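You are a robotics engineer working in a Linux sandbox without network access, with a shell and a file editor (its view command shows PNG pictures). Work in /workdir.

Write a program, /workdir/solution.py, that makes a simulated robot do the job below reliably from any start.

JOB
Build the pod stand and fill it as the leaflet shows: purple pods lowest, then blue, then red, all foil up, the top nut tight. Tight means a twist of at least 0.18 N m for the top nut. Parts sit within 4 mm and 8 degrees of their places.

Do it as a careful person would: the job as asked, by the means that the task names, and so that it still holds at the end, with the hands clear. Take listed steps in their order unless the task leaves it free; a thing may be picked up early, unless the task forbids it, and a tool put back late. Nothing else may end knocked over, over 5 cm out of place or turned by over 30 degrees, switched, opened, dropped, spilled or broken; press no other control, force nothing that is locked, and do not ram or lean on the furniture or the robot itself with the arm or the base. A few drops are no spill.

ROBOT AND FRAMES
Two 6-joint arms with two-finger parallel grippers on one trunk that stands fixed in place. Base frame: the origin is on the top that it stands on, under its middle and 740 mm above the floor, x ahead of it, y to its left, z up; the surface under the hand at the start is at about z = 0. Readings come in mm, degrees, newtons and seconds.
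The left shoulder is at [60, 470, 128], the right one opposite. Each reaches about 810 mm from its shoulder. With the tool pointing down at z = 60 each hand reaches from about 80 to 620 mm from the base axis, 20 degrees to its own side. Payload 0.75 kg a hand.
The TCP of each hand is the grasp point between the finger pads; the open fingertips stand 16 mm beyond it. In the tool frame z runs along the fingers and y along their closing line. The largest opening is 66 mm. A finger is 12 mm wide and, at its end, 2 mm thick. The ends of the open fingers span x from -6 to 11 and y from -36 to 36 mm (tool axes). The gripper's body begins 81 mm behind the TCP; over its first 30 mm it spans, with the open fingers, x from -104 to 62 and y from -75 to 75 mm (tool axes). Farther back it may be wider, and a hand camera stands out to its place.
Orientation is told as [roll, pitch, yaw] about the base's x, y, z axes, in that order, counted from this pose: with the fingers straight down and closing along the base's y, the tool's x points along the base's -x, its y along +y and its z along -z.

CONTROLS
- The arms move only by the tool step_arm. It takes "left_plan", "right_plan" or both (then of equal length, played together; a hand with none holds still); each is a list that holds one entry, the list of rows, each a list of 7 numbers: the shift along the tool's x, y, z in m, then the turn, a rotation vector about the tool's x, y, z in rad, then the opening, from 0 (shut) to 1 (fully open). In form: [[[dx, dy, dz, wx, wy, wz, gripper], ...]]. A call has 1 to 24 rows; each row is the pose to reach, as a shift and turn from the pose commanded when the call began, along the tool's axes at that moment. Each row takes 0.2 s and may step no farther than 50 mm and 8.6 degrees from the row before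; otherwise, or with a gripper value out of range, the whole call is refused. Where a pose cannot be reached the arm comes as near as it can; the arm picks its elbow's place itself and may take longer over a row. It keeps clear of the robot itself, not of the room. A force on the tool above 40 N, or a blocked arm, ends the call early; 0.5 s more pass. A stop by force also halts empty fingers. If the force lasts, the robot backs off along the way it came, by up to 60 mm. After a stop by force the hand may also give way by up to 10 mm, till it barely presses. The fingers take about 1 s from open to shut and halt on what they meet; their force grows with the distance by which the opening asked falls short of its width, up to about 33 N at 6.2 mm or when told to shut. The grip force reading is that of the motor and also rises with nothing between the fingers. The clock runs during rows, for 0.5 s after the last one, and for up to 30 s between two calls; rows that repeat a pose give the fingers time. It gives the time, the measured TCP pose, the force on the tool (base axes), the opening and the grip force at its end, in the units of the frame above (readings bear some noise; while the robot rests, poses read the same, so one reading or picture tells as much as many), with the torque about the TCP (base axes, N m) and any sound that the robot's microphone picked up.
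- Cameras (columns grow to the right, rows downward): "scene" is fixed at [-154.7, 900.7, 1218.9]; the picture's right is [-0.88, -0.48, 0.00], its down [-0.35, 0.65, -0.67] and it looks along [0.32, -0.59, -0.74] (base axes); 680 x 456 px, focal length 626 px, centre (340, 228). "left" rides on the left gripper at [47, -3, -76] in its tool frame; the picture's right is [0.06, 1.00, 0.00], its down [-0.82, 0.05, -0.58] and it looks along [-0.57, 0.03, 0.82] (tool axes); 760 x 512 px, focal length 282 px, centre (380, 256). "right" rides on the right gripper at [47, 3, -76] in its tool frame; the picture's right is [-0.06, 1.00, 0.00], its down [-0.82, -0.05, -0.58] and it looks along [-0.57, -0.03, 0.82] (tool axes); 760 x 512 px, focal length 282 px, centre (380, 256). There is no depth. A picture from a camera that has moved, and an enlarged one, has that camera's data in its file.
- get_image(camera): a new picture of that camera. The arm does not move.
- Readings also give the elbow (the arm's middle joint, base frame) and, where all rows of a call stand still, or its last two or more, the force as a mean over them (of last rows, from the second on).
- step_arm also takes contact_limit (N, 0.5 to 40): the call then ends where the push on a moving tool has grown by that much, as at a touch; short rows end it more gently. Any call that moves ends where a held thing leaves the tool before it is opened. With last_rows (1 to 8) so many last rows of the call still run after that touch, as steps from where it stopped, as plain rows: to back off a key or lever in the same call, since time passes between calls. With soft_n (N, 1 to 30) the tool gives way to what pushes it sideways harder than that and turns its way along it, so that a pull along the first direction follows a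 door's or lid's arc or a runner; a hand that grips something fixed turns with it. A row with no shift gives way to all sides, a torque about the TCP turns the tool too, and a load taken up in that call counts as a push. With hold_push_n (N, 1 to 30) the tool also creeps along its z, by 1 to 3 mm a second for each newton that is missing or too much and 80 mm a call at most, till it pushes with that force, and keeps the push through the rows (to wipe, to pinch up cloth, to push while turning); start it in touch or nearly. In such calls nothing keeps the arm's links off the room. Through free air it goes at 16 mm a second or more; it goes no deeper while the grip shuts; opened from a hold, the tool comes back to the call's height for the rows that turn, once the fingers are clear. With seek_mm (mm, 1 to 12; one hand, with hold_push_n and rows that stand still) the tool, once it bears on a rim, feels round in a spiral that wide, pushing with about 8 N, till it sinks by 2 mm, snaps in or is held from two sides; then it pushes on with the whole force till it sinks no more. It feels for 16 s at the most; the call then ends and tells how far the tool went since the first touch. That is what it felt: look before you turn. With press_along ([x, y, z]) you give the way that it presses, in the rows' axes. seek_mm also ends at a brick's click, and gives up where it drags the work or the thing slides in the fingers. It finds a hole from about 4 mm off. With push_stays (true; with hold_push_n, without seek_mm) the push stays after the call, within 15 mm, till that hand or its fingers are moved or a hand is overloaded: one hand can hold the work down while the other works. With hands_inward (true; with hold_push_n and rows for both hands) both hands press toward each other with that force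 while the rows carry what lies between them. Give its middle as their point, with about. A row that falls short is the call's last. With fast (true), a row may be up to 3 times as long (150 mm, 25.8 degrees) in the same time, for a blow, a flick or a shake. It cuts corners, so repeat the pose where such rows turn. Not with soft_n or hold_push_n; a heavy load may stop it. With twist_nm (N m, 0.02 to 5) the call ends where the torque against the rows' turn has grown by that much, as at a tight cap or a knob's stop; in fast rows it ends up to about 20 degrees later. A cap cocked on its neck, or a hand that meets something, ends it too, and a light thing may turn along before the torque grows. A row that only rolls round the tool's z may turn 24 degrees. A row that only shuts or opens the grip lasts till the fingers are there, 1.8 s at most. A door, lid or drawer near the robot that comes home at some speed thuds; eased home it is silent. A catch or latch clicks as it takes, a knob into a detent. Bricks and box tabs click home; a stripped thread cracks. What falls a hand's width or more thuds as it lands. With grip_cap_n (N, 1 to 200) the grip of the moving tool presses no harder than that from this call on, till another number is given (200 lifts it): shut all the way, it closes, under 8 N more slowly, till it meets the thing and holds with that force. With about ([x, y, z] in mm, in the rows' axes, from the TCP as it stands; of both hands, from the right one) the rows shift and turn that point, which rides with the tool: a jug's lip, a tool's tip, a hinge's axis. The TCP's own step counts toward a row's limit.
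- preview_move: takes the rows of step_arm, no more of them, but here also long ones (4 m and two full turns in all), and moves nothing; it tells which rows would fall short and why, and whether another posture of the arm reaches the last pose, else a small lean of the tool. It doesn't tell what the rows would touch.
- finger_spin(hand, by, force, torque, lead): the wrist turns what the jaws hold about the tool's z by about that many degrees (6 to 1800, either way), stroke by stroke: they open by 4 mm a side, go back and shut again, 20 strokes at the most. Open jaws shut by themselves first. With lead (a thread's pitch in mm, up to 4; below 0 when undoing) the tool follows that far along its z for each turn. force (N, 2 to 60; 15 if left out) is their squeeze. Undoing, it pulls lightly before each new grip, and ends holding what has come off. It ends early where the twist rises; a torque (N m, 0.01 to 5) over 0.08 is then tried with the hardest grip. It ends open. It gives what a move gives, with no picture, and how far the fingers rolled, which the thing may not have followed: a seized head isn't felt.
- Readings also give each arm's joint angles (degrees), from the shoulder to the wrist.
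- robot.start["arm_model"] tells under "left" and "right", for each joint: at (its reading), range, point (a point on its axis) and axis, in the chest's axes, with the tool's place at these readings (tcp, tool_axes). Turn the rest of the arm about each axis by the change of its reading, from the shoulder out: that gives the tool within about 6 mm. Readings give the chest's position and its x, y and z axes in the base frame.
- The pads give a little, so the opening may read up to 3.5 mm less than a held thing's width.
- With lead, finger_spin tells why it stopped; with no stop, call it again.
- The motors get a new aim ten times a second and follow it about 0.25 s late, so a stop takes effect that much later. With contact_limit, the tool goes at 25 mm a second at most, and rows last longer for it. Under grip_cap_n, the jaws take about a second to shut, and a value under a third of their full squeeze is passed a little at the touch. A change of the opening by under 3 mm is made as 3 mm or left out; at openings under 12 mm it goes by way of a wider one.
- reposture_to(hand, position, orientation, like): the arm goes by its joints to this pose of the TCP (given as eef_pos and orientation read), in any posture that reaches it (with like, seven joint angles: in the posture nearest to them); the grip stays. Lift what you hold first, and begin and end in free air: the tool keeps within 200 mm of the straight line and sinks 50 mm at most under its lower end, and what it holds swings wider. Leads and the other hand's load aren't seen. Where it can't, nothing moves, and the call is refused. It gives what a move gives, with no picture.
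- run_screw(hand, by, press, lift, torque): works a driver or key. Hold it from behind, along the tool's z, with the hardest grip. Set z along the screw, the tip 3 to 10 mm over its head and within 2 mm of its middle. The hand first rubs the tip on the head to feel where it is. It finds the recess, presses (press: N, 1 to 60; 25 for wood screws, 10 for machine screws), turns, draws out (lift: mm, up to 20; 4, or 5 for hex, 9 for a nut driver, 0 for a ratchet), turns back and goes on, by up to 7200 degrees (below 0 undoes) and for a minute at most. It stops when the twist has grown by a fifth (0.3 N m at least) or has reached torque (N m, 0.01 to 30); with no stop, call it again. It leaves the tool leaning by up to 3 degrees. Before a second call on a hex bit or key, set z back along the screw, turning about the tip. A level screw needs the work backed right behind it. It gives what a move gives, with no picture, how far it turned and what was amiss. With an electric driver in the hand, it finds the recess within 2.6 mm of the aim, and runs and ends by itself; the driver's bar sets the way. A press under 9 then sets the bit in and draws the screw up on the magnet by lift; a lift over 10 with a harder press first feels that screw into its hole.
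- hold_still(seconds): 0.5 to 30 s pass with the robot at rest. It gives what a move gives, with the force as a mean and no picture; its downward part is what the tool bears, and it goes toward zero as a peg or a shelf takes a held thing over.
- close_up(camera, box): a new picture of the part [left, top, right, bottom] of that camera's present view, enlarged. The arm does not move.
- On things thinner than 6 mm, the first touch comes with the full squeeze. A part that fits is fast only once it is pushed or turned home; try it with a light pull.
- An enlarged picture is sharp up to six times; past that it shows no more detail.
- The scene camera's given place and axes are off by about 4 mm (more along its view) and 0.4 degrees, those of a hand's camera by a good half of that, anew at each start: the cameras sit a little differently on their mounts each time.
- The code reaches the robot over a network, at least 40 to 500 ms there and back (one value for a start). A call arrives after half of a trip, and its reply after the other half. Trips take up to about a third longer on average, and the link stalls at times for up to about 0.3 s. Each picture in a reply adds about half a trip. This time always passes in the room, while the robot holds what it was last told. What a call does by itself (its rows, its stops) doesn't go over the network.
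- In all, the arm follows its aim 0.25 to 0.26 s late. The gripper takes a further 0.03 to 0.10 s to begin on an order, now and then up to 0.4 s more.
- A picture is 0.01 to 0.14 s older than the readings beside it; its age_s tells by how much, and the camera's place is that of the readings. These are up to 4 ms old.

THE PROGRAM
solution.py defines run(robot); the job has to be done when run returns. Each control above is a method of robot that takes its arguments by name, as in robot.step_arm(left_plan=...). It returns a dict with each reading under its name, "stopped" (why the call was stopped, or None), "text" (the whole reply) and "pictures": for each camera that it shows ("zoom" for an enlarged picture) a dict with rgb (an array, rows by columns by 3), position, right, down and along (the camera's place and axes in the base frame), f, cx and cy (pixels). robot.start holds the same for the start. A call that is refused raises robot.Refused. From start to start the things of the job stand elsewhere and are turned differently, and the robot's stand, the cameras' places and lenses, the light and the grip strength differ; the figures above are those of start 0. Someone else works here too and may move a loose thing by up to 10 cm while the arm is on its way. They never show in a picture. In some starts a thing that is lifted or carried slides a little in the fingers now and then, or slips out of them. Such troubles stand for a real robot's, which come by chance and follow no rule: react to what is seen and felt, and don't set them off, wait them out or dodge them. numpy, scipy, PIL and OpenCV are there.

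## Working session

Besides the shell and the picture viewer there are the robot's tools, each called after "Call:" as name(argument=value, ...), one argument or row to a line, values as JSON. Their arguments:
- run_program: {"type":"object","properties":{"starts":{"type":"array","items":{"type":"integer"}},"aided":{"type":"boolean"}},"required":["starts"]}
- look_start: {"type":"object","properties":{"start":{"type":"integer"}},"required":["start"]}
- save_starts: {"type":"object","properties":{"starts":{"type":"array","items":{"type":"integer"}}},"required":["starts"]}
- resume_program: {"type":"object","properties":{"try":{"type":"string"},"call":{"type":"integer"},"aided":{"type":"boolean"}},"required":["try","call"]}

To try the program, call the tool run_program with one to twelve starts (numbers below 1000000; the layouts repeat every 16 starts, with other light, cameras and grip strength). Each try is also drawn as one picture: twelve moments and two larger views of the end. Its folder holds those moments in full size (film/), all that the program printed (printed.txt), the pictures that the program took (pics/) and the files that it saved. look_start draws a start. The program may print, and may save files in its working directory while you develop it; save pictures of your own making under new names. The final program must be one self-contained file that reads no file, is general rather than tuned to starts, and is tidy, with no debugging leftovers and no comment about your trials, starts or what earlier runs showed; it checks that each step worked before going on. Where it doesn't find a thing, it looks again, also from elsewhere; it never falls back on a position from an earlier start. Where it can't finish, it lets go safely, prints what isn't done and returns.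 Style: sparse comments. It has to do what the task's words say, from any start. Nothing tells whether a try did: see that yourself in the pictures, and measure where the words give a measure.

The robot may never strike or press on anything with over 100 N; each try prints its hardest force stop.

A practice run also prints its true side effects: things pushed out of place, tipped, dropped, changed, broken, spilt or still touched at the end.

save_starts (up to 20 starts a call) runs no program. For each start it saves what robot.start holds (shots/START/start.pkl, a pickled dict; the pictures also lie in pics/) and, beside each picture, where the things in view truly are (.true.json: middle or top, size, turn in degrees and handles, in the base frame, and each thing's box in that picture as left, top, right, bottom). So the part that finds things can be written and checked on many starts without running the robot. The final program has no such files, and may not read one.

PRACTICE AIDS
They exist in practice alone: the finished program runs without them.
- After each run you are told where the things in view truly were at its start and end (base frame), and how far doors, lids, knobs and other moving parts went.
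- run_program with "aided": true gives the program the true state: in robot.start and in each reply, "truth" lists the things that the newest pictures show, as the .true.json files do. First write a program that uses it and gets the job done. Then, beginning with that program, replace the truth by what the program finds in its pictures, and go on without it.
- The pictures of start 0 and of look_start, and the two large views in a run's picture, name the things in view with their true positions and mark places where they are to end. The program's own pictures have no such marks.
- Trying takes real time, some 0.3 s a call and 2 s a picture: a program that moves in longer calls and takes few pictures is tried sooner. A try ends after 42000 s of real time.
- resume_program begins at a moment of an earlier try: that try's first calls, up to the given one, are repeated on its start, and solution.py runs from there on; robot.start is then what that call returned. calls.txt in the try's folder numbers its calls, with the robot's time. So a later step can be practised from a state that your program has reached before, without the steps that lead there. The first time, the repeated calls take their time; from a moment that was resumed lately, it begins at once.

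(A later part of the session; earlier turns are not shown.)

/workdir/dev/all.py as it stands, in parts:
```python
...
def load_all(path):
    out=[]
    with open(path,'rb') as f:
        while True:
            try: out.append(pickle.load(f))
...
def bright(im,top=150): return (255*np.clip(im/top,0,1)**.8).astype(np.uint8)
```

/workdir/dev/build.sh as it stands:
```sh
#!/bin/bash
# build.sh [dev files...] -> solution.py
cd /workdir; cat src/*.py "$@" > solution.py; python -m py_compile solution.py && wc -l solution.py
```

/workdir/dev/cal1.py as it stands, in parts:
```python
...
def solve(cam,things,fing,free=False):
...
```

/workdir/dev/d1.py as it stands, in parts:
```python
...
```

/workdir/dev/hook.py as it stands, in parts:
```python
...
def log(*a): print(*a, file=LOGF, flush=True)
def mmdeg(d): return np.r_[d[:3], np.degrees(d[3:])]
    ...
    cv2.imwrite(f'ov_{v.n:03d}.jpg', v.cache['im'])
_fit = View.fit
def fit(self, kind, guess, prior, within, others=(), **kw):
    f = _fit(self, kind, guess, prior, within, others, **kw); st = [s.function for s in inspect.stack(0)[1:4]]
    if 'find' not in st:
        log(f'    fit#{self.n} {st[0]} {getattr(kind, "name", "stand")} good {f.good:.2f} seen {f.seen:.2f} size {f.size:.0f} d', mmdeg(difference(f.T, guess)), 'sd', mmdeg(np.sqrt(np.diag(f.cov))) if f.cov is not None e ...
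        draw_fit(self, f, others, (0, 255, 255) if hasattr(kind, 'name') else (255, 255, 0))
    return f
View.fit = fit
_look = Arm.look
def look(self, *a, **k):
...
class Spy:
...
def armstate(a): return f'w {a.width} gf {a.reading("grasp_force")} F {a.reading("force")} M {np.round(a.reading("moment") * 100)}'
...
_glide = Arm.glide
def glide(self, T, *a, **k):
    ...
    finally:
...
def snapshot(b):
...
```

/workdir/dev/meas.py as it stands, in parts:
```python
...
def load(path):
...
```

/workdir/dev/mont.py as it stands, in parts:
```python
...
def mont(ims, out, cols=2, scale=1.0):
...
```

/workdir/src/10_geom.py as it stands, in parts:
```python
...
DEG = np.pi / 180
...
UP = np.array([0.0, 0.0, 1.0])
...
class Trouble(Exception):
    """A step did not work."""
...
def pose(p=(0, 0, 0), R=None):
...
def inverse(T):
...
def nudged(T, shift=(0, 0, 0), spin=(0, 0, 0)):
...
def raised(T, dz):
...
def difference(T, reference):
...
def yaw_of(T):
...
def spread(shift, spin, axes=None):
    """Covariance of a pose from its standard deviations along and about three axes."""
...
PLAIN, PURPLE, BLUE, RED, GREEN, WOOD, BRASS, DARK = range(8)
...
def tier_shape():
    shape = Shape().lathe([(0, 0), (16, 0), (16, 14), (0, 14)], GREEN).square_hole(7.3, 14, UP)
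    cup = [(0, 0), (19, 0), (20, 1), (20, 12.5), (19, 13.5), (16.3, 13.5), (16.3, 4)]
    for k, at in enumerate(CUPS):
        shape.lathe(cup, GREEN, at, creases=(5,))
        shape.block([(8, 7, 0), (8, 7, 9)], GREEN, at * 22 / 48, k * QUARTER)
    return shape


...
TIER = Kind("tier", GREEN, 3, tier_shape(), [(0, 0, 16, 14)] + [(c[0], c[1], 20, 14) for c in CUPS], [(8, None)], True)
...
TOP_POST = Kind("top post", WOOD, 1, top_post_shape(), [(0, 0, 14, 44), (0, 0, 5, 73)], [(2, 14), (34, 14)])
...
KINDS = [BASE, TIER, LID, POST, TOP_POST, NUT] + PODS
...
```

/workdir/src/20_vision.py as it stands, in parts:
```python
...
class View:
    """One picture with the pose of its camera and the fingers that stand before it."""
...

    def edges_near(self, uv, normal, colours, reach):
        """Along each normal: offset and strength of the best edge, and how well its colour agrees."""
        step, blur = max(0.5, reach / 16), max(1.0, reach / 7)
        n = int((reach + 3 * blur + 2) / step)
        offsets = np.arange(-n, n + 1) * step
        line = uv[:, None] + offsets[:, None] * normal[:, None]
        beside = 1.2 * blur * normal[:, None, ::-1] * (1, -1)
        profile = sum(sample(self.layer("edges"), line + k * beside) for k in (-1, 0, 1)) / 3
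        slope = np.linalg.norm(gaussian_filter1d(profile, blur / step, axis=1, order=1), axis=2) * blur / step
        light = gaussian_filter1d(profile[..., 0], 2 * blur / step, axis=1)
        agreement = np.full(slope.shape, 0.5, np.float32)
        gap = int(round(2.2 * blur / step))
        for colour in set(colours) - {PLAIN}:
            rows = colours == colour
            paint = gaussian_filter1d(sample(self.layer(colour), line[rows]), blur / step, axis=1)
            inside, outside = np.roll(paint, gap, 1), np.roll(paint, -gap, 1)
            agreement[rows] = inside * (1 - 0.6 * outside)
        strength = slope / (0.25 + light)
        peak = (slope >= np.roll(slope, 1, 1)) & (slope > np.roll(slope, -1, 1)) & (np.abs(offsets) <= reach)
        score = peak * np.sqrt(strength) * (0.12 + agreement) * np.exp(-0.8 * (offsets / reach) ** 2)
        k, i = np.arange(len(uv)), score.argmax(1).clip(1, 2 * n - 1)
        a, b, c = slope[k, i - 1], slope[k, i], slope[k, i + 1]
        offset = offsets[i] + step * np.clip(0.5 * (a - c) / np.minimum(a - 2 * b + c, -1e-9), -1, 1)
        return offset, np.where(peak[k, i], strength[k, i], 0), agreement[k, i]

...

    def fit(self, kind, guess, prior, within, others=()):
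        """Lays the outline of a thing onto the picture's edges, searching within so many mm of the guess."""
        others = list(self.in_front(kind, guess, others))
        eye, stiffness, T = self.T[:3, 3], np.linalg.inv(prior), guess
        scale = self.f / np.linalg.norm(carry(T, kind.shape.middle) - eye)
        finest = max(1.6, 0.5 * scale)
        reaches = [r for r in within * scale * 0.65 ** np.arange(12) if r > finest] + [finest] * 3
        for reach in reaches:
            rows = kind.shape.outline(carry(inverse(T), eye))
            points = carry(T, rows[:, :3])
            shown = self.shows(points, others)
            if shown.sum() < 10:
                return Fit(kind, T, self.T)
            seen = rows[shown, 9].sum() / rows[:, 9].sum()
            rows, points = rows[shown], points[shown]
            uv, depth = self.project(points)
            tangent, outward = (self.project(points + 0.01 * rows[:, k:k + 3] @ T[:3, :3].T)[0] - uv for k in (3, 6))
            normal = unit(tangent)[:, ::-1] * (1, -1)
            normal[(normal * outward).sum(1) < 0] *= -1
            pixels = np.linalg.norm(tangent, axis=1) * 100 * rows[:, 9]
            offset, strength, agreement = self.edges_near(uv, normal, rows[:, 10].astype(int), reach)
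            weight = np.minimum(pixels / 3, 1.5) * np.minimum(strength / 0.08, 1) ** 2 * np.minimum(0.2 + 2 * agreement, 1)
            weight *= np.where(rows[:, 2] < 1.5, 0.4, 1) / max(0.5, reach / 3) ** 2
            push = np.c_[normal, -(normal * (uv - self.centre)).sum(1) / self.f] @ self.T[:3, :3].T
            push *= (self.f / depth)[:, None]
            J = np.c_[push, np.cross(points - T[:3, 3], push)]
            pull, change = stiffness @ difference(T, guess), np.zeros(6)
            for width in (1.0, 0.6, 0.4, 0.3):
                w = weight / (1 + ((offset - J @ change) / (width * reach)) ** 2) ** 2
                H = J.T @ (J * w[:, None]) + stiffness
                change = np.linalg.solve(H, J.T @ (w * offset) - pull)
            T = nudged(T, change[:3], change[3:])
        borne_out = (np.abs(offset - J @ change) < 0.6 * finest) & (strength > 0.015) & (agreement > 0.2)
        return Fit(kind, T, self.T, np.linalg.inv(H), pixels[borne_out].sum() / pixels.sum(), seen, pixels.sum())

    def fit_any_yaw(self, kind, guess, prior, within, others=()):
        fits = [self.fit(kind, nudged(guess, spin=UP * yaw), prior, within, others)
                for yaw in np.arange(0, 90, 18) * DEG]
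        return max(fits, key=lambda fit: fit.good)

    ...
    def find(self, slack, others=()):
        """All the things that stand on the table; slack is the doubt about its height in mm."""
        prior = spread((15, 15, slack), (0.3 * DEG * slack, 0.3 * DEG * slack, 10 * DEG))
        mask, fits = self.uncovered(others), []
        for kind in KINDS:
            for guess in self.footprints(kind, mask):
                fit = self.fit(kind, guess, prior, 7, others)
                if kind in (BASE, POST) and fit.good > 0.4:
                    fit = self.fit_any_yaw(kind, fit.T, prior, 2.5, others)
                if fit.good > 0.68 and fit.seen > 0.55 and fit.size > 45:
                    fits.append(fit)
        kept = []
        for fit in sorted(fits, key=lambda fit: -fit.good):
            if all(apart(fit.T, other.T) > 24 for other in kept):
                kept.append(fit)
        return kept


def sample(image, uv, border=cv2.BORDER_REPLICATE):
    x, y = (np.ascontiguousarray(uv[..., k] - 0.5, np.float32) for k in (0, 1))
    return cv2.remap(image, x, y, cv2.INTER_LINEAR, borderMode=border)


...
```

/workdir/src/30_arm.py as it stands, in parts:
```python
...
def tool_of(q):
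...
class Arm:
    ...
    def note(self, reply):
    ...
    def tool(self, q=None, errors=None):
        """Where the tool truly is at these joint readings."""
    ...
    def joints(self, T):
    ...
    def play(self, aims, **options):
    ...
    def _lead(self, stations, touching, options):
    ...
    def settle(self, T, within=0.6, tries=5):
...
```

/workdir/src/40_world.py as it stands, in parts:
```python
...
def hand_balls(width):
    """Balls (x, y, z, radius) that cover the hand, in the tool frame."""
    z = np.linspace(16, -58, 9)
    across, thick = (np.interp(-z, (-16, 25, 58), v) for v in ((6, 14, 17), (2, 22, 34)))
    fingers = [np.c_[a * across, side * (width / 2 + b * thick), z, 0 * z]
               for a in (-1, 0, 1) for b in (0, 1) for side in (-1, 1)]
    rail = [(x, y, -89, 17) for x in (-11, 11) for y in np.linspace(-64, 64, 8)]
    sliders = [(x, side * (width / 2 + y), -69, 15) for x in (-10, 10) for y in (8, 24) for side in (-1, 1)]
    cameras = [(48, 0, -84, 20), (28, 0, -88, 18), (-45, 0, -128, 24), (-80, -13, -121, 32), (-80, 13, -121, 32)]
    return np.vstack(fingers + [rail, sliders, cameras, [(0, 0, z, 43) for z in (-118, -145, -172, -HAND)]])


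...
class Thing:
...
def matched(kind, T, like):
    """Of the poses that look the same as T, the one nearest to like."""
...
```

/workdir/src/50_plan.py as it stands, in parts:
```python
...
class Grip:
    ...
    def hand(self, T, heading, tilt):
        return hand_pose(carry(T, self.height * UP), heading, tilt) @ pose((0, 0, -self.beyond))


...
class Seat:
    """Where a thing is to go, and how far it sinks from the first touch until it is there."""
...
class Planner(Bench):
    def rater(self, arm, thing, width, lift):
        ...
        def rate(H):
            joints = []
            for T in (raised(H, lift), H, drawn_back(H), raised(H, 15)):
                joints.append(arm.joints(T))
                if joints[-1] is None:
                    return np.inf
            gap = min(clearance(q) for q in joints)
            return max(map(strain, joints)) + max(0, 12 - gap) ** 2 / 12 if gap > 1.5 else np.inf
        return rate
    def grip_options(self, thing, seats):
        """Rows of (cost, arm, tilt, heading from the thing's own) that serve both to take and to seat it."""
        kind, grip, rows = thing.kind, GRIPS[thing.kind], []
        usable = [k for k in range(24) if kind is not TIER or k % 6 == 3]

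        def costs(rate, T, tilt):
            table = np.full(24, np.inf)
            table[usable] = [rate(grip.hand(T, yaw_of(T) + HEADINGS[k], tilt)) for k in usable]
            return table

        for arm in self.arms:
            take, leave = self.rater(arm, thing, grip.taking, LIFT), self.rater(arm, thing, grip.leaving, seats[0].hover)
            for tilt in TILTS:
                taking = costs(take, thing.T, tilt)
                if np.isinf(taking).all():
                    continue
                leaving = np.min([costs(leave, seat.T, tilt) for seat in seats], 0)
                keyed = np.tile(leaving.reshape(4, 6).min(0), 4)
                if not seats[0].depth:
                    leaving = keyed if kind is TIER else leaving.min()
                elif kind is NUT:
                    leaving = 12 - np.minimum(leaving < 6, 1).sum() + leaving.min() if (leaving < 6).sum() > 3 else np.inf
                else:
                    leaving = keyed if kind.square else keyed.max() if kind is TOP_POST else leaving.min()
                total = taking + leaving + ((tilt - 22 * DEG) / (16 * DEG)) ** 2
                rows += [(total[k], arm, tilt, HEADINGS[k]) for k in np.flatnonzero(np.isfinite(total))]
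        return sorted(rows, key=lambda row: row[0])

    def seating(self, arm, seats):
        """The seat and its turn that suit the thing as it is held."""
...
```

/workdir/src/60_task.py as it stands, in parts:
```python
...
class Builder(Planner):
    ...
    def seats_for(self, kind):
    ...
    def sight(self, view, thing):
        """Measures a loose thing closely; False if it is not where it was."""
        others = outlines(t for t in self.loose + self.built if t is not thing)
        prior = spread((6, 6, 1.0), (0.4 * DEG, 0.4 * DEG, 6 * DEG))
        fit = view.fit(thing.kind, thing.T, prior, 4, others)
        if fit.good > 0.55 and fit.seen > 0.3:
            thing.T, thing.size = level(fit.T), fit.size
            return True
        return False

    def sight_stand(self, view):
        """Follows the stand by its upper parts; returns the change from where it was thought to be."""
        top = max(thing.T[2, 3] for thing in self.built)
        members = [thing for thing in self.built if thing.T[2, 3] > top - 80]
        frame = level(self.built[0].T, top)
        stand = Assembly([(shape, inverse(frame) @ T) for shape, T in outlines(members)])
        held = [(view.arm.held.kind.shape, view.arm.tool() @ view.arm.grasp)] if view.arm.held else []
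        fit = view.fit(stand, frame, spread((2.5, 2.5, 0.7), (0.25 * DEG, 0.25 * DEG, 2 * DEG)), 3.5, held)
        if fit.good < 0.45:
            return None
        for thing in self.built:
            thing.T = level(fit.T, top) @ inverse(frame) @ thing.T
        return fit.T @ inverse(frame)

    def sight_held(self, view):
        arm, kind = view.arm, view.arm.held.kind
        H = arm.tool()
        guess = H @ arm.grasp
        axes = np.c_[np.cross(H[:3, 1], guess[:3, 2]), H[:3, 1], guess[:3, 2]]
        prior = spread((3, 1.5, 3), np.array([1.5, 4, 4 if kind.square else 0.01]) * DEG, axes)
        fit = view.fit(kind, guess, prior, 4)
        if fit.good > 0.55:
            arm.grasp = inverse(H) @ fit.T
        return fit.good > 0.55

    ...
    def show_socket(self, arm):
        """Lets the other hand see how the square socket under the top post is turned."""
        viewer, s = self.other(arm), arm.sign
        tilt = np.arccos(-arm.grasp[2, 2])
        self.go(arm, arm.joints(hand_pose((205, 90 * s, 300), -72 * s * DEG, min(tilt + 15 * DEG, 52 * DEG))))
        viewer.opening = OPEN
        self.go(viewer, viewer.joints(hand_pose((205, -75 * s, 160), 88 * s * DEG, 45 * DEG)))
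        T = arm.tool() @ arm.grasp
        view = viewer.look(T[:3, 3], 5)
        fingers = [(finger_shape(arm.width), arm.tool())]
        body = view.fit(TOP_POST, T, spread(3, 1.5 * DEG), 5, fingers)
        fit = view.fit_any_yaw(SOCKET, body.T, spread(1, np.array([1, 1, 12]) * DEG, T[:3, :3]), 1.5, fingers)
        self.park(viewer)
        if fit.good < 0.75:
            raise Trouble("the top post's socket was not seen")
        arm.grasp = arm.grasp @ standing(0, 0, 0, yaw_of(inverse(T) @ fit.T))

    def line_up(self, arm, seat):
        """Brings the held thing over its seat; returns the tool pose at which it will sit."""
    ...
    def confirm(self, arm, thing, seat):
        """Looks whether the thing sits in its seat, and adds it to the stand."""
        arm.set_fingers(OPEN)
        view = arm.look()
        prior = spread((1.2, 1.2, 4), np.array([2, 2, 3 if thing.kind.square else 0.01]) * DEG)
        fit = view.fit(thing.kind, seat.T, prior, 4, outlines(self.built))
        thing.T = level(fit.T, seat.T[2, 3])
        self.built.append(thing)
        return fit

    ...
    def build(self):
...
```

View /tmp/a.png

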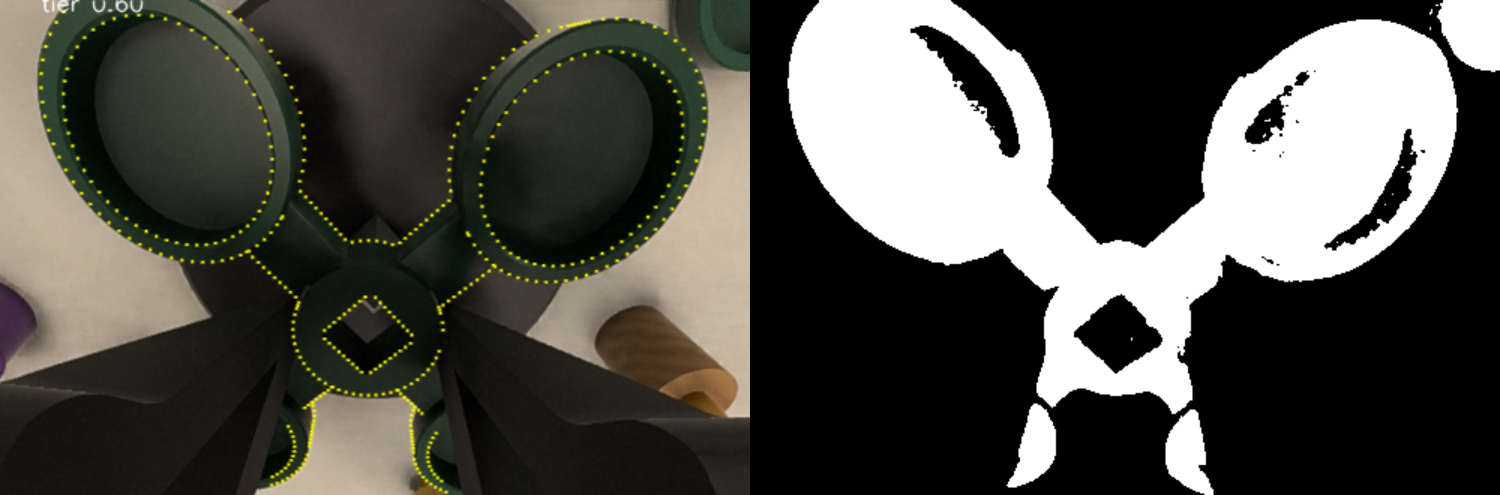

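```bash
cd /workdir && cat > dev/sub.py <<'EOF'
def sub(f,*pairs):
    s=open(f).read()
    for a,b in pairs:
        assert s.count(a)>=1,(f,a); s=s.replace(a,b)
    open(f,'w').write(s)
def between(f,a,b,new):
    s=open(f).read(); i=s.index(a); j=s.index(b,i) if b else len(s); open(f,'w').write(s[:i]+new+s[j:])
EOF
python - <<'EOF'
exec(open('dev/sub.py').read())
sub('src/20_vision.py',
("def edges_near(self, uv, normal, colours, reach):","def edges_near(self, uv, normal, colours, reach, coarse):"),
('''        agreement = np.full(slope.shape, 0.5, np.float32)
''','''        strength = slope / (0.25 + light)
        agreement = np.full(slope.shape, 0.5, np.float32)
'''),
('''            agreement[rows] = inside * (1 - 0.6 * outside)
        strength = slope / (0.25 + light)
''','''            agreement[rows] = inside * (1 - 0.6 * outside)
            if coarse and colour != DARK:
                strength[rows] += 0.5 * np.maximum(-np.gradient(paint, axis=1), 0) * blur / step
        slope = strength if coarse else slope
'''),
('''        finest = max(1.6, 0.5 * scale)
        reaches = [r for r in within * scale * 0.65 ** np.arange(12) if r > finest] + [finest] * 3
        for reach in reaches:
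''','''        finest = max(1.6, 0.6 * scale)
        reach = max(within * scale, finest)
        for _ in range(20):
            coarse = reach > 1.6 * finest
'''),
("rows[:, 10].astype(int), reach)","rows[:, 10].astype(int), reach, coarse)"),
('''            weight *= np.where(rows[:, 2] < 1.5, 0.4, 1) / max(0.5, reach / 3) ** 2
''','''            weight *= np.where(coarse & (rows[:, 10] == PLAIN), 0.4, 1) / max(0.5, reach / 3) ** 2
            weight *= np.where(points[:, 2] < 2.5, 0.4, 1)
'''),
("for width in (1.0, 0.6, 0.4, 0.3):","for width in (1.0, 0.8, 0.6) if coarse else (1.0, 0.6, 0.4):"),
('''            T = nudged(T, change[:3], change[3:])
''','''            T = nudged(T, change[:3], change[3:])
            if np.percentile(np.abs(J @ change), 90) < (0.2 if reach > finest else 0.1) * reach:
                if reach == finest:
                    break
                reach = max(0.62 * reach, finest)
'''))
sub('src/10_geom.py',("(19, 13.5), (16.3, 13.5), (16.3, 4)]","(19.3, 13.5), (17.2, 13.5), (16.3, 12.5), (16.3, 4)]"),("(20, 12.5)","(20, 12.8)"),("creases=(5,))\n        shape.block","creases=(6,))\n        shape.block"))
sub('src/60_task.py',("fit.good > 0.55","fit.good > 0.4"),("fit.good < 0.45","fit.good < 0.3"))
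sub('src/50_plan.py',("((tilt - 22 * DEG)","((tilt - 22 * DEG)")) if 0 else 0
sub('src/60_task.py')
sub('src/40_world.py',("fingers = [np.c_[a * across,","fingers = [np.c_[a * across + 2,"))
sub('src/50_plan.py',("@ pose((0, 0, -self.beyond))","@ pose((-2, 0, -self.beyond))"),("max(0, 12 - gap) ** 2 / 12","max(0, 10 - gap) ** 2 / 16"),("(tilt - 22 * DEG) / (16 * DEG)","(tilt - 24 * DEG) / (12 * DEG)"))
EOF
python dev/d1.py; python dev/tv.py; dev/build.sh dev/hook.py
```

```text
0.67 [-1.85  2.43  0.28  0.03  0.2  -0.23]
0.52 [-0.58  2.39 -1.    2.07 -4.82  1.56]
0.52 [-1.93  1.57 -0.72 -2.99  1.63 -1.3 ]
0.52 [-0.58  2.39 -1.01  2.08 -4.82  1.56]
0.45 [-0.25  0.84 -3.37 -1.89 -1.68 -0.32]
0.67 [-1.85  2.43  0.27  0.04  0.21 -0.23]
0.68 [-1.85  2.43  0.27  0.04  0.2  -0.23]
0.52 [-0.57  2.39 -1.01  2.08 -4.81  1.56]
0.53 [-0.61  2.38 -1.    1.92 -4.74  1.41]
0.67 [-1.85  2.43  0.27  0.04  0.2  -0.23]
0.67 [-1.85  2.43  0.28  0.03  0.2  -0.23]
0.52 [-0.58  2.39 -1.    2.05 -4.82  1.55]
{'name': 'pod tier', 'centre': [366.0, 185.0, 7.0], 'size': [136.0, 136.0, 14.0], 'yaw': -3.0, 'tilt': 0, 'foot_top_z': [0.0, 14.0]} [336.26  22.15  62.55]
9 0.74; 9 0.62; 6 0.78; 3 0.59; 9 0.64; 7 0.96; 4 1.03; 7 0.84; 6 0.75; 6 0.85; 5 0.72; 1336 solution.py
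```

```bash
cd /workdir && python - <<'EOF'
exec(open('dev/sub.py').read())
sub('src/20_vision.py',
("score = peak * np.sqrt(strength) * (0.12 + agreement) *","score = peak * np.sqrt(strength) * (0.12 + agreement) ** (1 + coarse) *"),
("** 2 * np.minimum(0.2 + 2 * agreement, 1)\n            weight *= np.where(coarse & (rows[:, 10] == PLAIN), 0.4, 1) / max(0.5, reach / 3) ** 2",
 "** 2\n            weight *= (0.05 + agreement ** 2 if coarse else np.minimum(0.2 + 2 * agreement, 1)) / max(0.5, reach / 3) ** 2"),
("def fit(self, kind, guess, prior, within, others=()):","def fit(self, kind, guess, prior, within, others=(), start=None):"),
("np.linalg.inv(prior), guess\n","np.linalg.inv(prior), guess if start is None else start\n"),
('''    def fit_any_yaw(''','''    def fit_well(self, kind, guess, prior, within, others=(), tries=7):
        """The best of several fits that begin at different likely poses."""
        changes = np.random.default_rng(0).normal(size=(tries, 6)) @ np.linalg.cholesky(prior).T
        fits = [self.fit(kind, guess, prior, within, others, nudged(guess, d[:3], d[3:]))
                for d in changes * np.r_[0, [0.7] * (tries - 1)][:, None]]
        return max(fits, key=lambda fit: fit.good - 0.004 * squared(difference(fit.T, guess), prior))

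    def fit_any_yaw('''),
('''def sample(image''','''def squared(d, cov):
    return d @ np.linalg.solve(cov, d)


def sample(image'''))
sub('src/60_task.py',("fit = view.fit(thing.kind, thing.T, prior, 4, others)","fit = view.fit_well(thing.kind, thing.T, prior, 4, others, 3)"),
("fit = view.fit(stand, frame, spread((2.5, 2.5, 0.7), (0.25 * DEG, 0.25 * DEG, 2 * DEG)), 3.5, held)","fit = view.fit_well(stand, frame, spread((2, 2, 0.7), (0.25 * DEG, 0.25 * DEG, 1.5 * DEG)), 3, held, 3)"),
("fit = view.fit(kind, guess, prior, 4)","fit = view.fit_well(kind, guess, prior, 5)"),
("fit = view.fit(thing.kind, seat.T, prior, 4, outlines","fit = view.fit_well(thing.kind, seat.T, prior, 4, outlines"),
("body = view.fit(TOP_POST","body = view.fit_well(TOP_POST"))
sub('dev/hook.py',('''_fit = View.fit
def fit(self, kind, guess, prior, within, others=(), **kw):
    f = _fit(self, kind, guess, prior, within, others, **kw); st''','''def wrapfit(_fit): return lambda self, kind, guess, prior, within, others=(), *a, **kw: fit(_fit, self, kind, guess, prior, within, others, *a, **kw)
def fit(_fit, self, kind, guess, prior, within, others=(), *a, **kw):
    f = _fit(self, kind, guess, prior, within, others, *a, **kw); st'''),("inspect.stack(0)[1:4]","inspect.stack(0)[2:4]"),
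("View.fit = fit\n","View.fit_well = wrapfit(View.fit_well); View.fit_any_yaw = wrapfit(View.fit_any_yaw)\n"),
(", 'sd', mmdeg(np.sqrt(np.diag(f.cov))) if f.cov is not None else '')",")"))
EOF
python dev/d1.py | cut -c1-60; dev/build.sh dev/hook.py
```

```text
0.67 [-1.85  2.43  0.27  0.04  0.2  -0.23]
0.67 [-1.85  2.43  0.28  0.03  0.2  -0.23]
0.67 [-1.85  2.43  0.27  0.05  0.21 -0.23]
0.68 [-1.85  2.43  0.26  0.05  0.21 -0.23]
0.67 [-1.85  2.43  0.28  0.03  0.2  -0.23]
0.68 [-1.85  2.43  0.26  0.05  0.22 -0.23]
0.68 [-1.85  2.43  0.26  0.05  0.21 -0.23]
0.67 [-1.85  2.43  0.26  0.05  0.22 -0.23]
0.67 [-1.85  2.43  0.28  0.03  0.2  -0.23]
0.68 [-1.85  2.43  0.27  0.05  0.21 -0.23]
0.67 [-1.85  2.43  0.28  0.03  0.2  -0.23]
0.67 [-1.85  2.43  0.28  0.02  0.2  -0.23]
{'name': 'pod tier', 'centre': [366.0, 185.0, 7.0], 'size': 
1347 solution.py
```

Call:
run_program(
  starts=[0],
  aided=true,
)

```text
start 0: the program ran to its end; ended at 111 s after 54 calls; force stops 0; side effects: ps tier2 is still touched; picture: runs/014_start0/film.png
truly, at the start (base frame, mm): pod tier middle [366.0, 185.0, 7.0], turned -3.0 degrees; ristretto coffee pod middle [265.0, -115.0, 14.0], turned 4.0 degrees; ristretto coffee pod middle [193.0, -80.0, 14.0], turned 123.0 degrees; ristretto coffee pod middle [479.0, -211.0, 14.0], turned -130.0 degrees; ristretto coffee pod middle [168.0, -348.0, 14.0], turned 158.0 degrees; post middle [387.0, -189.0, 37.0], turned 75.0 degrees; pod tier middle [303.0, 347.0, 7.0], turned -97.0 degrees; lungo coffee pod middle [331.0, -92.0, 14.0], turned 9.0 degrees; lungo coffee pod middle [418.0, -348.0, 14.0], turned -103.0 degrees; lungo coffee pod middle [206.0, -247.0, 14.0], turned 91.0 degrees; lungo coffee pod middle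 [229.0, -451.0, 14.0], turned -118.0 degrees; post middle [501.0, 61.0, 37.0], turned 17.0 degrees; pod tier middle [562.0, 245.0, 7.0], turned -73.0 degrees; decaf coffee pod middle [494.0, -293.0, 14.0], turned 30.0 degrees; decaf coffee pod middle [486.0, -404.0, 14.0], turned 140.0 degrees; decaf coffee pod middle [279.0, -177.0, 14.0], turned -3.0 degrees
truly, at the end (base frame, mm): pod tier middle [366.0, 185.0, 7.0], turned -3.0 degrees; ristretto coffee pod middle [265.0, -115.0, 14.0], turned 4.0 degrees; ristretto coffee pod middle [193.0, -80.0, 14.0], turned 123.0 degrees; ristretto coffee pod middle [479.0, -211.0, 14.0], turned -130.0 degrees; ristretto coffee pod middle [168.0, -348.0, 14.0], turned 158.0 degrees; post middle [387.0, -189.0, 37.0], turned 75.0 degrees; pod tier middle [303.0, 347.0, 7.0], turned -97.0 degrees; lungo coffee pod middle [331.0, -92.0, 14.0], turned 9.0 degrees; lungo coffee pod middle [418.0, -348.0, 14.0], turned -103.0 degrees; lungo coffee pod middle [206.0, -247.0, 14.0], turned 91.0 degrees; lungo coffee pod middle [229.0, -451.0, 14.0], turned -118.0 degrees; post middle [501.0, 61.0, 37.0], turned 17.0 degrees; pod tier middle [346.0, 19.0, 51.0], turned -90.0 degrees; decaf coffee pod middle [234.0, 191.0, 14.0], turned 44.0 degrees; decaf coffee pod middle [494.0, -293.0, 14.0], turned 30.0 degrees; decaf coffee pod middle [486.0, -404.0, 14.0], turned 140.0 degrees
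FAILED 1 Trouble it does not enter
```

```bash
cd /workdir && grep -v '^  File\|^    [a-z~]*[ .(~^]' $(ls -d runs/*/ | tail -1)log.txt | head -70 | cut -c1-170
```

```text
== tier #40 t 31.5
    fit#43 sight tier good 0.63 seen 0.97 size 1458 d [-1.8 -0.9  0.6  0.1  0.   0. ]
  #44 settle [ 0.2 -1.   0.5 -0.  -0.2 -0.2]
  #45 settle [-0.1  0.2  0.6  0.1 -0.3 -0.2]
  #46 set_fingers w 33.1 gf 33.4 F [ 2.  -1.3  2.9] M [18. 14. -3.]
  #47 take tier [555.1 247.3] left tilt 19 w 32.9 q [-23.5  28.2  81.4  -2.7  50.    4.5]
    fit#51 sight_held tier good 0.64 seen 0.67 size 1846 d [-1.1  1.5  0.4 -0.   0.2 -0.5]
    fit#51 sight_stand stand good 0.94 seen 0.25 size 312 d [-0.8  1.1  0.3 -0.  -0.   0.3]
  #53 settle [ 0.6 -0.1  0.6 -0.1  0.1 -0.2]
  #54 touch [ 0.9 -0.2  7.7 -0.1 -0.1 -0.2] w 32.6 gf 32.4 F [-1.9  3.7 14.6] M [47. 32. -5.]
Traceback (most recent call last):
<run_path>.Trouble: it does not enter
```

```bash
cd /workdir && rm -f /tmp/a.png; python - <<'EOF'
exec(open('/workdir/dev/all.py').read())
V=load_all('runs/014_start0/views.pkl'); d=V[-1]
print([(k['name'],k['centre'],k['yaw']) for k in d['truth'] if 'pod tier'==k['name'] or 'coffee' not in k['name']])
for v in V:
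    for k in v['truth'] or []:
        if 'base' in k['name'] or 'foot' in k['name']: print(v['n'],k); break
print('base',d['built'][0][1][:3,3],np.degrees(yaw_of(d['built'][0][1])))
T=d['tool']@d['grasp']; print('held',T[:3,3],np.degrees(yaw_of(T)))
print(set(k['name'] for v in V for k in v['truth'] or []))
b=cv2.imread('runs/014_start0/ov_051.jpg'); a=cv2.imdecode(d['png'],1)[...,::-1]
f=lambda i:cv2.resize(bright(i[0:330,180:580]),None,fx=1.9,fy=1.9,interpolation=cv2.INTER_CUBIC)
mont([f(a),f(b)],'/tmp/a.png',2)
EOF
```

```text
[('pod tier', [366.0, 185.0, 7.0], -3.0), ('post', [387.0, -189.0, 37.0], 75.0), ('pod tier', [303.0, 347.0, 7.0], -97.0), ('post', [501.0, 61.0, 37.0], 17.0), ('pod tier', [346.0, 19.0, 71.0], -90.0)]
base [339.1   21.13   0.  ] 0.10811546656895624
held [340.18  20.    64.4 ] 0.32966380119497046
{'post', 'ristretto coffee pod', 'decaf coffee pod', 'lungo coffee pod', 'pod tier'}
```

View /tmp/a.png

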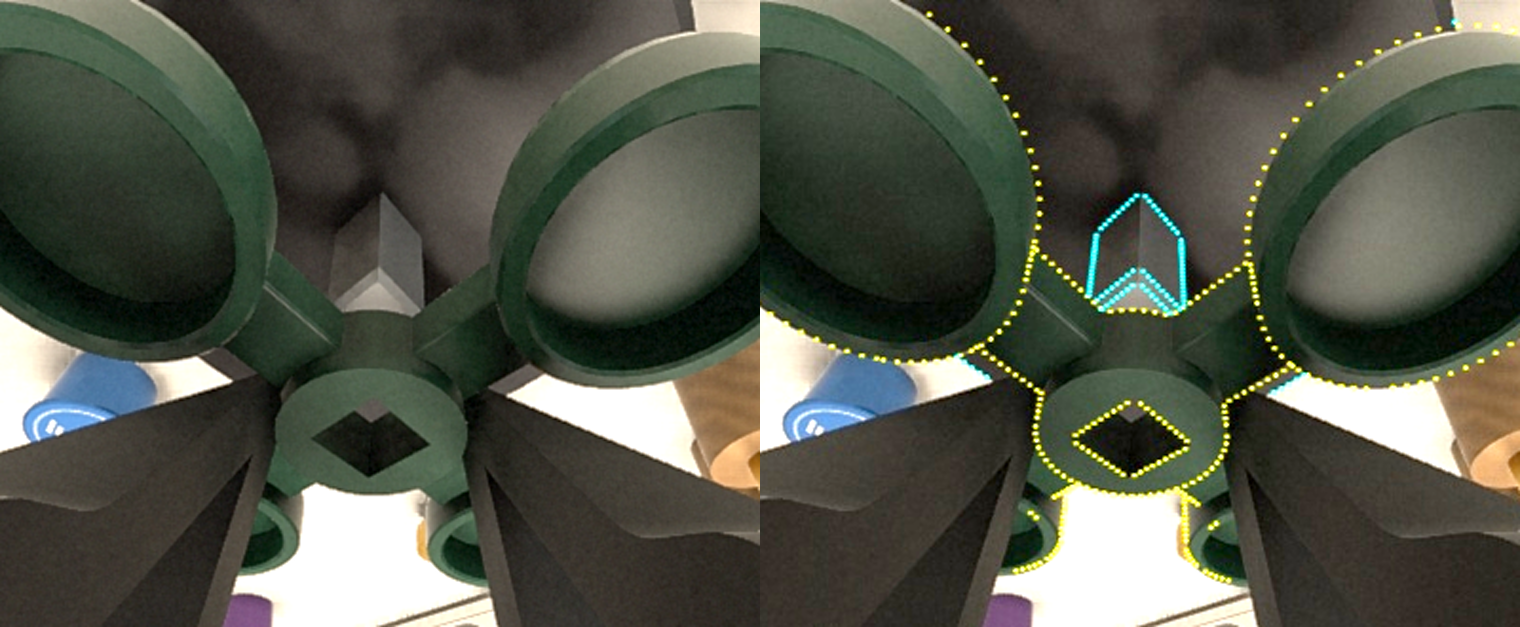

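```bash
cd /workdir && python - <<'EOF'
exec(open('dev/sub.py').read())
between('dev/hook.py','_add = Builder.add',None,'''def snapshot(b):
    th = lambda t: t and (t.kind.name, t.T, t.size)
    return dict(arms=[dict(errors=a.errors, extra=a.friction.extra, mount=a.mount, white=a.white, aim=a.aim, opening=a.opening, held=th(a.held), grasp=a.grasp, q=a.q, reply={k: v for k, v in a.reply.items() if k != 'pictures'}) for a in b.arms],
                loose=[th(t) for t in b.loose], built=[th(t) for t in b.built])
def restore(b, s):
    K = {k.name: k for k in KINDS}; th = lambda t: t and Thing(K[t[0]], t[1], t[2])
    for a, d in zip(b.arms, s['arms']):
        a.note(d['reply']); a.errors, a.friction.extra, a.mount, a.white, a.aim, a.opening, a.held, a.grasp, a.q = d['errors'], d['extra'], d['mount'], d['white'], d['aim'], d['opening'], th(d['held']), d['grasp'], d['q']
    b.loose, b.built = [th(t) for t in s['loose']], [th(t) for t in s['built']]
def snapped(name):
    f = getattr(Builder, name)
    def g(self, *a, **k):
        if name == 'add': log(f'== {a[0].name} #{self.robot.n} t {max(x.reply["time_s"] for x in self.arms)}')
        pickle.dump((self.robot.n, name, snapshot(self)), open('states.pkl', 'ab')); return f(self, *a, **k)
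    setattr(Builder, name, g)
for _n in ('add', 'line_up'): snapped(_n)
RESUME = None
def main(b): b.build()
def run(robot):
    spy = Spy(robot)
    if RESUME: spy.start = pickle.load(open(f'/workdir/runs/{RESUME[0]}/start.pkl', 'rb'))
    pickle.dump(dict(spy.start), open('start.pkl', 'wb'))
    b = Builder(spy); BENCH.append(b)
    if RESUME:
        with open(f'/workdir/runs/{RESUME[0]}/states.pkl', 'rb') as f:
            while True:
                n, name, s = pickle.load(f)
                if n == RESUME[1]: break
        restore(b, s); spy.n = n
    try: main(b)
    except Exception as e: log(traceback.format_exc()); print('FAILED', len(b.built), type(e).__name__, e)
''')
EOF
cat > dev/x1.py <<'EOF'
def main(b):
    def lower(arm, H, depth):
        rng = np.random.default_rng(1); seat = H @ arm.grasp
        def h(): return arm.tool()[2, 3] - H[2, 3] - depth
        for method in ('circle', 'seek'):
            for off, yaw in ((0, 0), (1.3, 0), (1.3, 4), (2.5, 0), (2.5, 6), (3.5, 0)):
                a = rng.uniform(0, 6.3); G = nudged(seat, off * np.array([np.cos(a), np.sin(a), 0]), UP * yaw * DEG) @ inverse(arm.grasp)
                arm.glide(raised(G, depth + 5), 8.0); arm.settle(raised(G, depth + 3), 0.7, 4)
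                _glide(arm, raised(G, depth - 5), 3.0, touching=True); res = [h()]
                if method == 'circle':
                    for r, w in ((1.5, 2), (3, 5), (5, 8)):
                        st = [arm.joints(raised(nudged(G @ arm.grasp, r * np.array([np.cos(t), np.sin(t), 0]), UP * w * DEG * np.sin(t * 1.5)) @ inverse(arm.grasp), depth - 7)) for t in np.arange(16) * np.pi / 4]
                        arm._lead(st + [arm.joints(raised(G, depth - 7))], True, {}); res.append(h())
                        if h() < -4.5: break
                else:
                    down = (tool_of(arm.aim)[:3, :3].T @ -UP).tolist()
                    try: arm.play([arm.aim] * 2, hold_push_n=8, seek_mm=5, press_along=down)
                    except Interrupted: pass
                    res.append(h()); arm.aim = None
                log('RES', method, off, yaw, np.array(res), mmdeg(difference(arm.tool(), H))[[0, 1, 5]], armstate(arm))
                _glide(arm, raised(arm.tool(), 18 - h()), 5.0, touching=True)
                s = Seat(raised(b.built[0].T, 16), 30); s.T = matched(TIER, s.T, seat); H = b.line_up(arm, s); seat = s.T
        raise Trouble('done')
    b.lower = lower; b.build()
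EOF
dev/build.sh dev/hook.py dev/x1.py
```

```text
1389 solution.py
```

Call:
run_program(
  starts=[0],
  aided=true,
)

```text
start 0: the program ran to its end; ended at 171 s after 90 calls; force stops 0; side effects: ps tier2 is still touched; picture: runs/015_start0/film.png
truly, at the start (base frame, mm): pod tier middle [366.0, 185.0, 7.0], turned -3.0 degrees; ristretto coffee pod middle [265.0, -115.0, 14.0], turned 4.0 degrees; ristretto coffee pod middle [193.0, -80.0, 14.0], turned 123.0 degrees; ristretto coffee pod middle [479.0, -211.0, 14.0], turned -130.0 degrees; ristretto coffee pod middle [168.0, -348.0, 14.0], turned 158.0 degrees; post middle [387.0, -189.0, 37.0], turned 75.0 degrees; pod tier middle [303.0, 347.0, 7.0], turned -97.0 degrees; lungo coffee pod middle [331.0, -92.0, 14.0], turned 9.0 degrees; lungo coffee pod middle [418.0, -348.0, 14.0], turned -103.0 degrees; lungo coffee pod middle [206.0, -247.0, 14.0], turned 91.0 degrees; lungo coffee pod middle [229.0, -451.0, 14.0], turned -118.0 degrees; post middle [501.0, 61.0, 37.0], turned 17.0 degrees; pod tier middle [562.0, 245.0, 7.0], turned -73.0 degrees; decaf coffee pod middle [494.0, -293.0, 14.0], turned 30.0 degrees; decaf coffee pod middle [486.0, -404.0, 14.0], turned 140.0 degrees; decaf coffee pod middle [279.0, -177.0, 14.0], turned -3.0 degrees
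truly, at the end (base frame, mm): pod tier middle [366.0, 185.0, 7.0], turned -3.0 degrees; ristretto coffee pod middle [265.0, -115.0, 14.0], turned 4.0 degrees; ristretto coffee pod middle [193.0, -80.0, 14.0], turned 123.0 degrees; ristretto coffee pod middle [479.0, -211.0, 14.0], turned -130.0 degrees; ristretto coffee pod middle [168.0, -348.0, 14.0], turned 158.0 degrees; post middle [387.0, -189.0, 37.0], turned 75.0 degrees; pod tier middle [303.0, 347.0, 7.0], turned -97.0 degrees; lungo coffee pod middle [331.0, -92.0, 14.0], turned 9.0 degrees; lungo coffee pod middle [418.0, -348.0, 14.0], turned -103.0 degrees; lungo coffee pod middle [206.0, -247.0, 14.0], turned 91.0 degrees; lungo coffee pod middle [229.0, -451.0, 14.0], turned -118.0 degrees; post middle [501.0, 61.0, 37.0], turned 17.0 degrees; pod tier middle [349.0, 19.0, 53.0], turned -87.0 degrees; decaf coffee pod middle [234.0, 191.0, 14.0], turned 44.0 degrees; decaf coffee pod middle [494.0, -293.0, 14.0], turned 30.0 degrees; decaf coffee pod middle [486.0, -404.0, 14.0], turned 140.0 degrees
FAILED 1 Refused row 12 steps farther than a row can; nothing moved
```

```bash
cd /workdir && grep 'RES\|!#\|Error\|Trouble' $(ls -d runs/*/ | tail -1)log.txt | head -40 | cut -c1-330
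```

```text
RES circle 0 0 [-1.6 -1.5 -8.3] [-0.2  1.   0. ] w 31.7 gf 32.2 F [ 5.  -8.4 -1.7] M [11.  8. -9.]
RES circle 1.3 0 [-0.7 -0.7 -9.2] [ 0.5  0.7 -0.2] w 31.7 gf 32.4 F [ 5.6 -8.1 -1.9] M [ 9.  9. -4.]
RES circle 1.3 4 [-1.4 -1.4 -7.7] [-0.1  1.3  4. ] w 31.7 gf 31.7 F [ 4.2 -8.3 -1.3] M [11.  4. -3.]
```

```bash
cd /workdir && cat > dev/x1.py <<'EOF'
RESUME = ('015_start0', 47)
def main(b):
    arm = b.arms[0]; s = b.seating(arm, b.seats_for(TIER)); H = b.line_up(arm, s); depth = 30
    rng = np.random.default_rng(1); seat = H @ arm.grasp
    def h(): return arm.tool()[2, 3] - H[2, 3] - depth
    for method in ('seek', 'circle', 'light'):
        for off, yaw in ((0, 0), (0, 0), (1.3, 4), (2.5, 0), (2.5, 6), (3.5, 0)):
            a = rng.uniform(0, 6.3); G = nudged(seat, off * np.array([np.cos(a), np.sin(a), 0]), UP * yaw * DEG) @ inverse(arm.grasp)
            arm.glide(raised(G, depth + 5), 8.0); arm.settle(raised(G, depth + 3), 0.7, 4); res = []; t0 = arm.reply['time_s']
            if method != 'light': _glide(arm, raised(G, depth - 4), 3.0, touching=True); res = [h()]
            if method != 'seek':
                for r, w, z in ((2.5, 3, 6), (4, 5, 6), (6, 7, 6)) if method == 'circle' else ((1.5, 2, 2.5), (2.5, 3, 3.5), (4, 5, 4), (6, 7, 4)):
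                    st = [arm.joints(raised(nudged(G @ arm.grasp, r * np.array([np.cos(t), np.sin(t), 0]), UP * w * DEG * np.sin(t * 1.5)) @ inverse(arm.grasp), depth - z)) for t in np.arange(20) * np.pi / 5]
                    arm._lead(st + [arm.joints(raised(G, depth - 7))], True, {}); res.append(h())
                    if h() < -4.5: break
            else:
                down = (tool_of(arm.aim)[:3, :3].T @ -UP).tolist()
                try: arm.play([arm.aim] * 2, hold_push_n=8, seek_mm=5, press_along=down)
                except Interrupted: pass
                res.append(h()); arm.aim = None
            log('RES', method, off, yaw, np.array(res), mmdeg(difference(arm.tool(), H))[[0, 1, 5]], armstate(arm), round(arm.reply['time_s'] - t0))
            _glide(arm, raised(arm.tool(), 18 - h()), 5.0, touching=True)
            s = Seat(raised(b.built[0].T, 16), 30); s.T = matched(TIER, s.T, seat); H = b.line_up(arm, s); seat = s.T
EOF
dev/build.sh dev/hook.py dev/x1.py; sed -n '46,48p' runs/015_start0/calls.txt | cut -c1-100
```

```text
1388 solution.py
46 93.6 s step_arm
47 94.5 s step_arm
48 95.5 s step_arm
```

Call:
resume_program(
  try="015_start0",
  call=47,
  aided=true,
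)

```text
start 0: the program crashed; ended at 95 s after 0 calls; force stops 0; side effects: none; picture: runs/016_start0/film.png
truly, at the start (base frame, mm): pod tier middle [366.0, 185.0, 7.0], turned -3.0 degrees; ristretto coffee pod middle [265.0, -115.0, 14.0], turned 4.0 degrees; ristretto coffee pod middle [193.0, -80.0, 14.0], turned 123.0 degrees; ristretto coffee pod middle [479.0, -211.0, 14.0], turned -130.0 degrees; ristretto coffee pod middle [168.0, -348.0, 14.0], turned 158.0 degrees; post middle [387.0, -189.0, 37.0], turned 75.0 degrees; pod tier middle [303.0, 347.0, 7.0], turned -97.0 degrees; lungo coffee pod middle [331.0, -92.0, 14.0], turned 9.0 degrees; lungo coffee pod middle [418.0, -348.0, 14.0], turned -103.0 degrees; lungo coffee pod middle [206.0, -247.0, 14.0], turned 91.0 degrees; lungo coffee pod middle [229.0, -451.0, 14.0], turned -118.0 degrees; post middle [501.0, 61.0, 37.0], turned 17.0 degrees; pod tier middle [562.0, 245.0, 7.0], turned -73.0 degrees; decaf coffee pod middle [494.0, -293.0, 14.0], turned 30.0 degrees; decaf coffee pod middle [486.0, -404.0, 14.0], turned 140.0 degrees; decaf coffee pod middle [279.0, -177.0, 14.0], turned -3.0 degrees
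truly, at the end (base frame, mm): pod tier middle [366.0, 185.0, 7.0], turned -3.0 degrees; ristretto coffee pod middle [265.0, -115.0, 14.0], turned 4.0 degrees; ristretto coffee pod middle [193.0, -80.0, 14.0], turned 123.0 degrees; ristretto coffee pod middle [479.0, -211.0, 14.0], turned -130.0 degrees; ristretto coffee pod middle [168.0, -348.0, 14.0], turned 158.0 degrees; post middle [387.0, -189.0, 37.0], turned 75.0 degrees; pod tier middle [303.0, 347.0, 7.0], turned -97.0 degrees; lungo coffee pod middle [331.0, -92.0, 14.0], turned 9.0 degrees; lungo coffee pod middle [418.0, -348.0, 14.0], turned -103.0 degrees; lungo coffee pod middle [206.0, -247.0, 14.0], turned 91.0 degrees; lungo coffee pod middle [229.0, -451.0, 14.0], turned -118.0 degrees; post middle [501.0, 61.0, 37.0], turned 17.0 degrees; pod tier middle [562.0, 245.0, 7.0], turned -73.0 degrees; decaf coffee pod middle [234.0, 191.0, 14.0], turned 44.0 degrees; decaf coffee pod middle [494.0, -293.0, 14.0], turned 30.0 degrees; decaf coffee pod middle [486.0, -404.0, 14.0], turned 140.0 degrees
Traceback (most recent call last):
  File "solution.py", line 1361, in run
    n, name, s = pickle.load(f)
                 ~~~~~~~~~~~^^^
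EOFError: Ran out of input
```

```bash
cd /workdir && grep 'RES\|!#\|Error\|Trouble' $(ls -d runs/*/ | tail -1)log.txt | head -40 | cut -c1-330
```

```text
(no output)
```

```bash
cd /workdir && sed -n '1,5p;38,54p' runs/015_start0/calls.txt | cut -c1-60 | paste -sd'|'; python - <<'EOF'
exec(open('/workdir/dev/all.py').read())
print([(n,k,s['arms'][0]['reply']['time_s']) for n,k,s in load_all('runs/015_start0/states.pkl')][:4])
EOF
head -8 runs/015_start0/log.txt | cut -c1-100
```

```text
1 0.8 s reposture_to|2 3.1 s step_arm|3 3.9 s reposture_to|4 7.1 s step_arm|5 7.1 s get_image|38 54.1 s get_image|39 56.7 s step_arm|40 56.8 s get_image|41 85.4 s step_arm|42 88.4 s step_arm|43 88.4 s get_image|44 91.0 s step_arm|45 92.6 s step_arm|46 93.6 s step_arm|47 94.5 s step_arm|48 95.5 s step_arm|49 96.5 s step_arm|50 97.8 s step_arm|51 99.6 s step_arm|52 101.3 s step_arm|53 104.6 s step_arm|54 106.3 s step_arm
[(40, 'add', 31.6), (51, 'line_up', 99.6), (61, 'line_up', 121.1), (72, 'line_up', 139.8)]
== tier #40 t 56.7
    fit#43 sight tier good 0.62 seen 0.97 size 1457 d [-2.  -1.6  0.8  0.   0.   0. ]
  #44 settle [-0.5 -0.3 -0.2 -0.2  0.2  0.1]
  #49 settle [ 0.6  0.4  1.  -0.1 -0.1  0.1]
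  #50 set_fingers w 31.9 gf 32.9 F [1.6 0.  3.6] M [ 1. 20.  5.]
  #51 take tier [555.5 247.2] left tilt 19 w 31.7 q [-23.6  28.2  81.6  -2.7  49.6   4.7]
    fit#55 sight_held tier good 0.68 seen 0.67 size 1822 d [-0.3  0.9  0.   0.5  0.5 -0.2]
    fit#55 sight_stand stand good 0.99 seen 0.25 size 311 d [-0.5  1.1  0.4 -0.   0.  -0.4]
```

```bash
cd /workdir && sed -i "s/'015_start0', 47/'015_start0', 51/" dev/x1.py && dev/build.sh dev/hook.py dev/x1.py
```

```text
1388 solution.py
```

Call:
resume_program(
  try="015_start0",
  call=51,
  aided=true,
)

```text
start 0: the program ran to its end; ended at 436 s after 153 calls; force stops 0; side effects: ps tier2 is still touched; picture: runs/017_start0/film.png
truly, at the start (base frame, mm): pod tier middle [366.0, 185.0, 7.0], turned -3.0 degrees; ristretto coffee pod middle [265.0, -115.0, 14.0], turned 4.0 degrees; ristretto coffee pod middle [193.0, -80.0, 14.0], turned 123.0 degrees; ristretto coffee pod middle [479.0, -211.0, 14.0], turned -130.0 degrees; ristretto coffee pod middle [168.0, -348.0, 14.0], turned 158.0 degrees; post middle [387.0, -189.0, 37.0], turned 75.0 degrees; pod tier middle [303.0, 347.0, 7.0], turned -97.0 degrees; lungo coffee pod middle [331.0, -92.0, 14.0], turned 9.0 degrees; lungo coffee pod middle [418.0, -348.0, 14.0], turned -103.0 degrees; lungo coffee pod middle [206.0, -247.0, 14.0], turned 91.0 degrees; lungo coffee pod middle [229.0, -451.0, 14.0], turned -118.0 degrees; post middle [501.0, 61.0, 37.0], turned 17.0 degrees; pod tier middle [562.0, 245.0, 7.0], turned -73.0 degrees; decaf coffee pod middle [494.0, -293.0, 14.0], turned 30.0 degrees; decaf coffee pod middle [486.0, -404.0, 14.0], turned 140.0 degrees; decaf coffee pod middle [279.0, -177.0, 14.0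], turned -3.0 degrees
truly, at the end (base frame, mm): pod tier middle [366.0, 185.0, 7.0], turned -3.0 degrees; ristretto coffee pod middle [265.0, -115.0, 14.0], turned 4.0 degrees; ristretto coffee pod middle [193.0, -80.0, 14.0], turned 123.0 degrees; ristretto coffee pod middle [479.0, -211.0, 14.0], turned -130.0 degrees; ristretto coffee pod middle [168.0, -348.0, 14.0], turned 158.0 degrees; post middle [387.0, -189.0, 37.0], turned 75.0 degrees; pod tier middle [303.0, 347.0, 7.0], turned -97.0 degrees; lungo coffee pod middle [331.0, -92.0, 14.0], turned 9.0 degrees; lungo coffee pod middle [418.0, -348.0, 14.0], turned -103.0 degrees; lungo coffee pod middle [206.0, -247.0, 14.0], turned 91.0 degrees; lungo coffee pod middle [229.0, -451.0, 14.0], turned -118.0 degrees; post middle [501.0, 61.0, 37.0], turned 17.0 degrees; pod tier middle [343.0, 21.0, 70.0], turned -73.0 degrees; decaf coffee pod middle [234.0, 191.0, 14.0], turned 44.0 degrees; decaf coffee pod middle [494.0, -293.0, 14.0], turned 30.0 degrees; decaf coffee pod middle [486.0, -404.0, 14.0], turned 140.0 degrees
```

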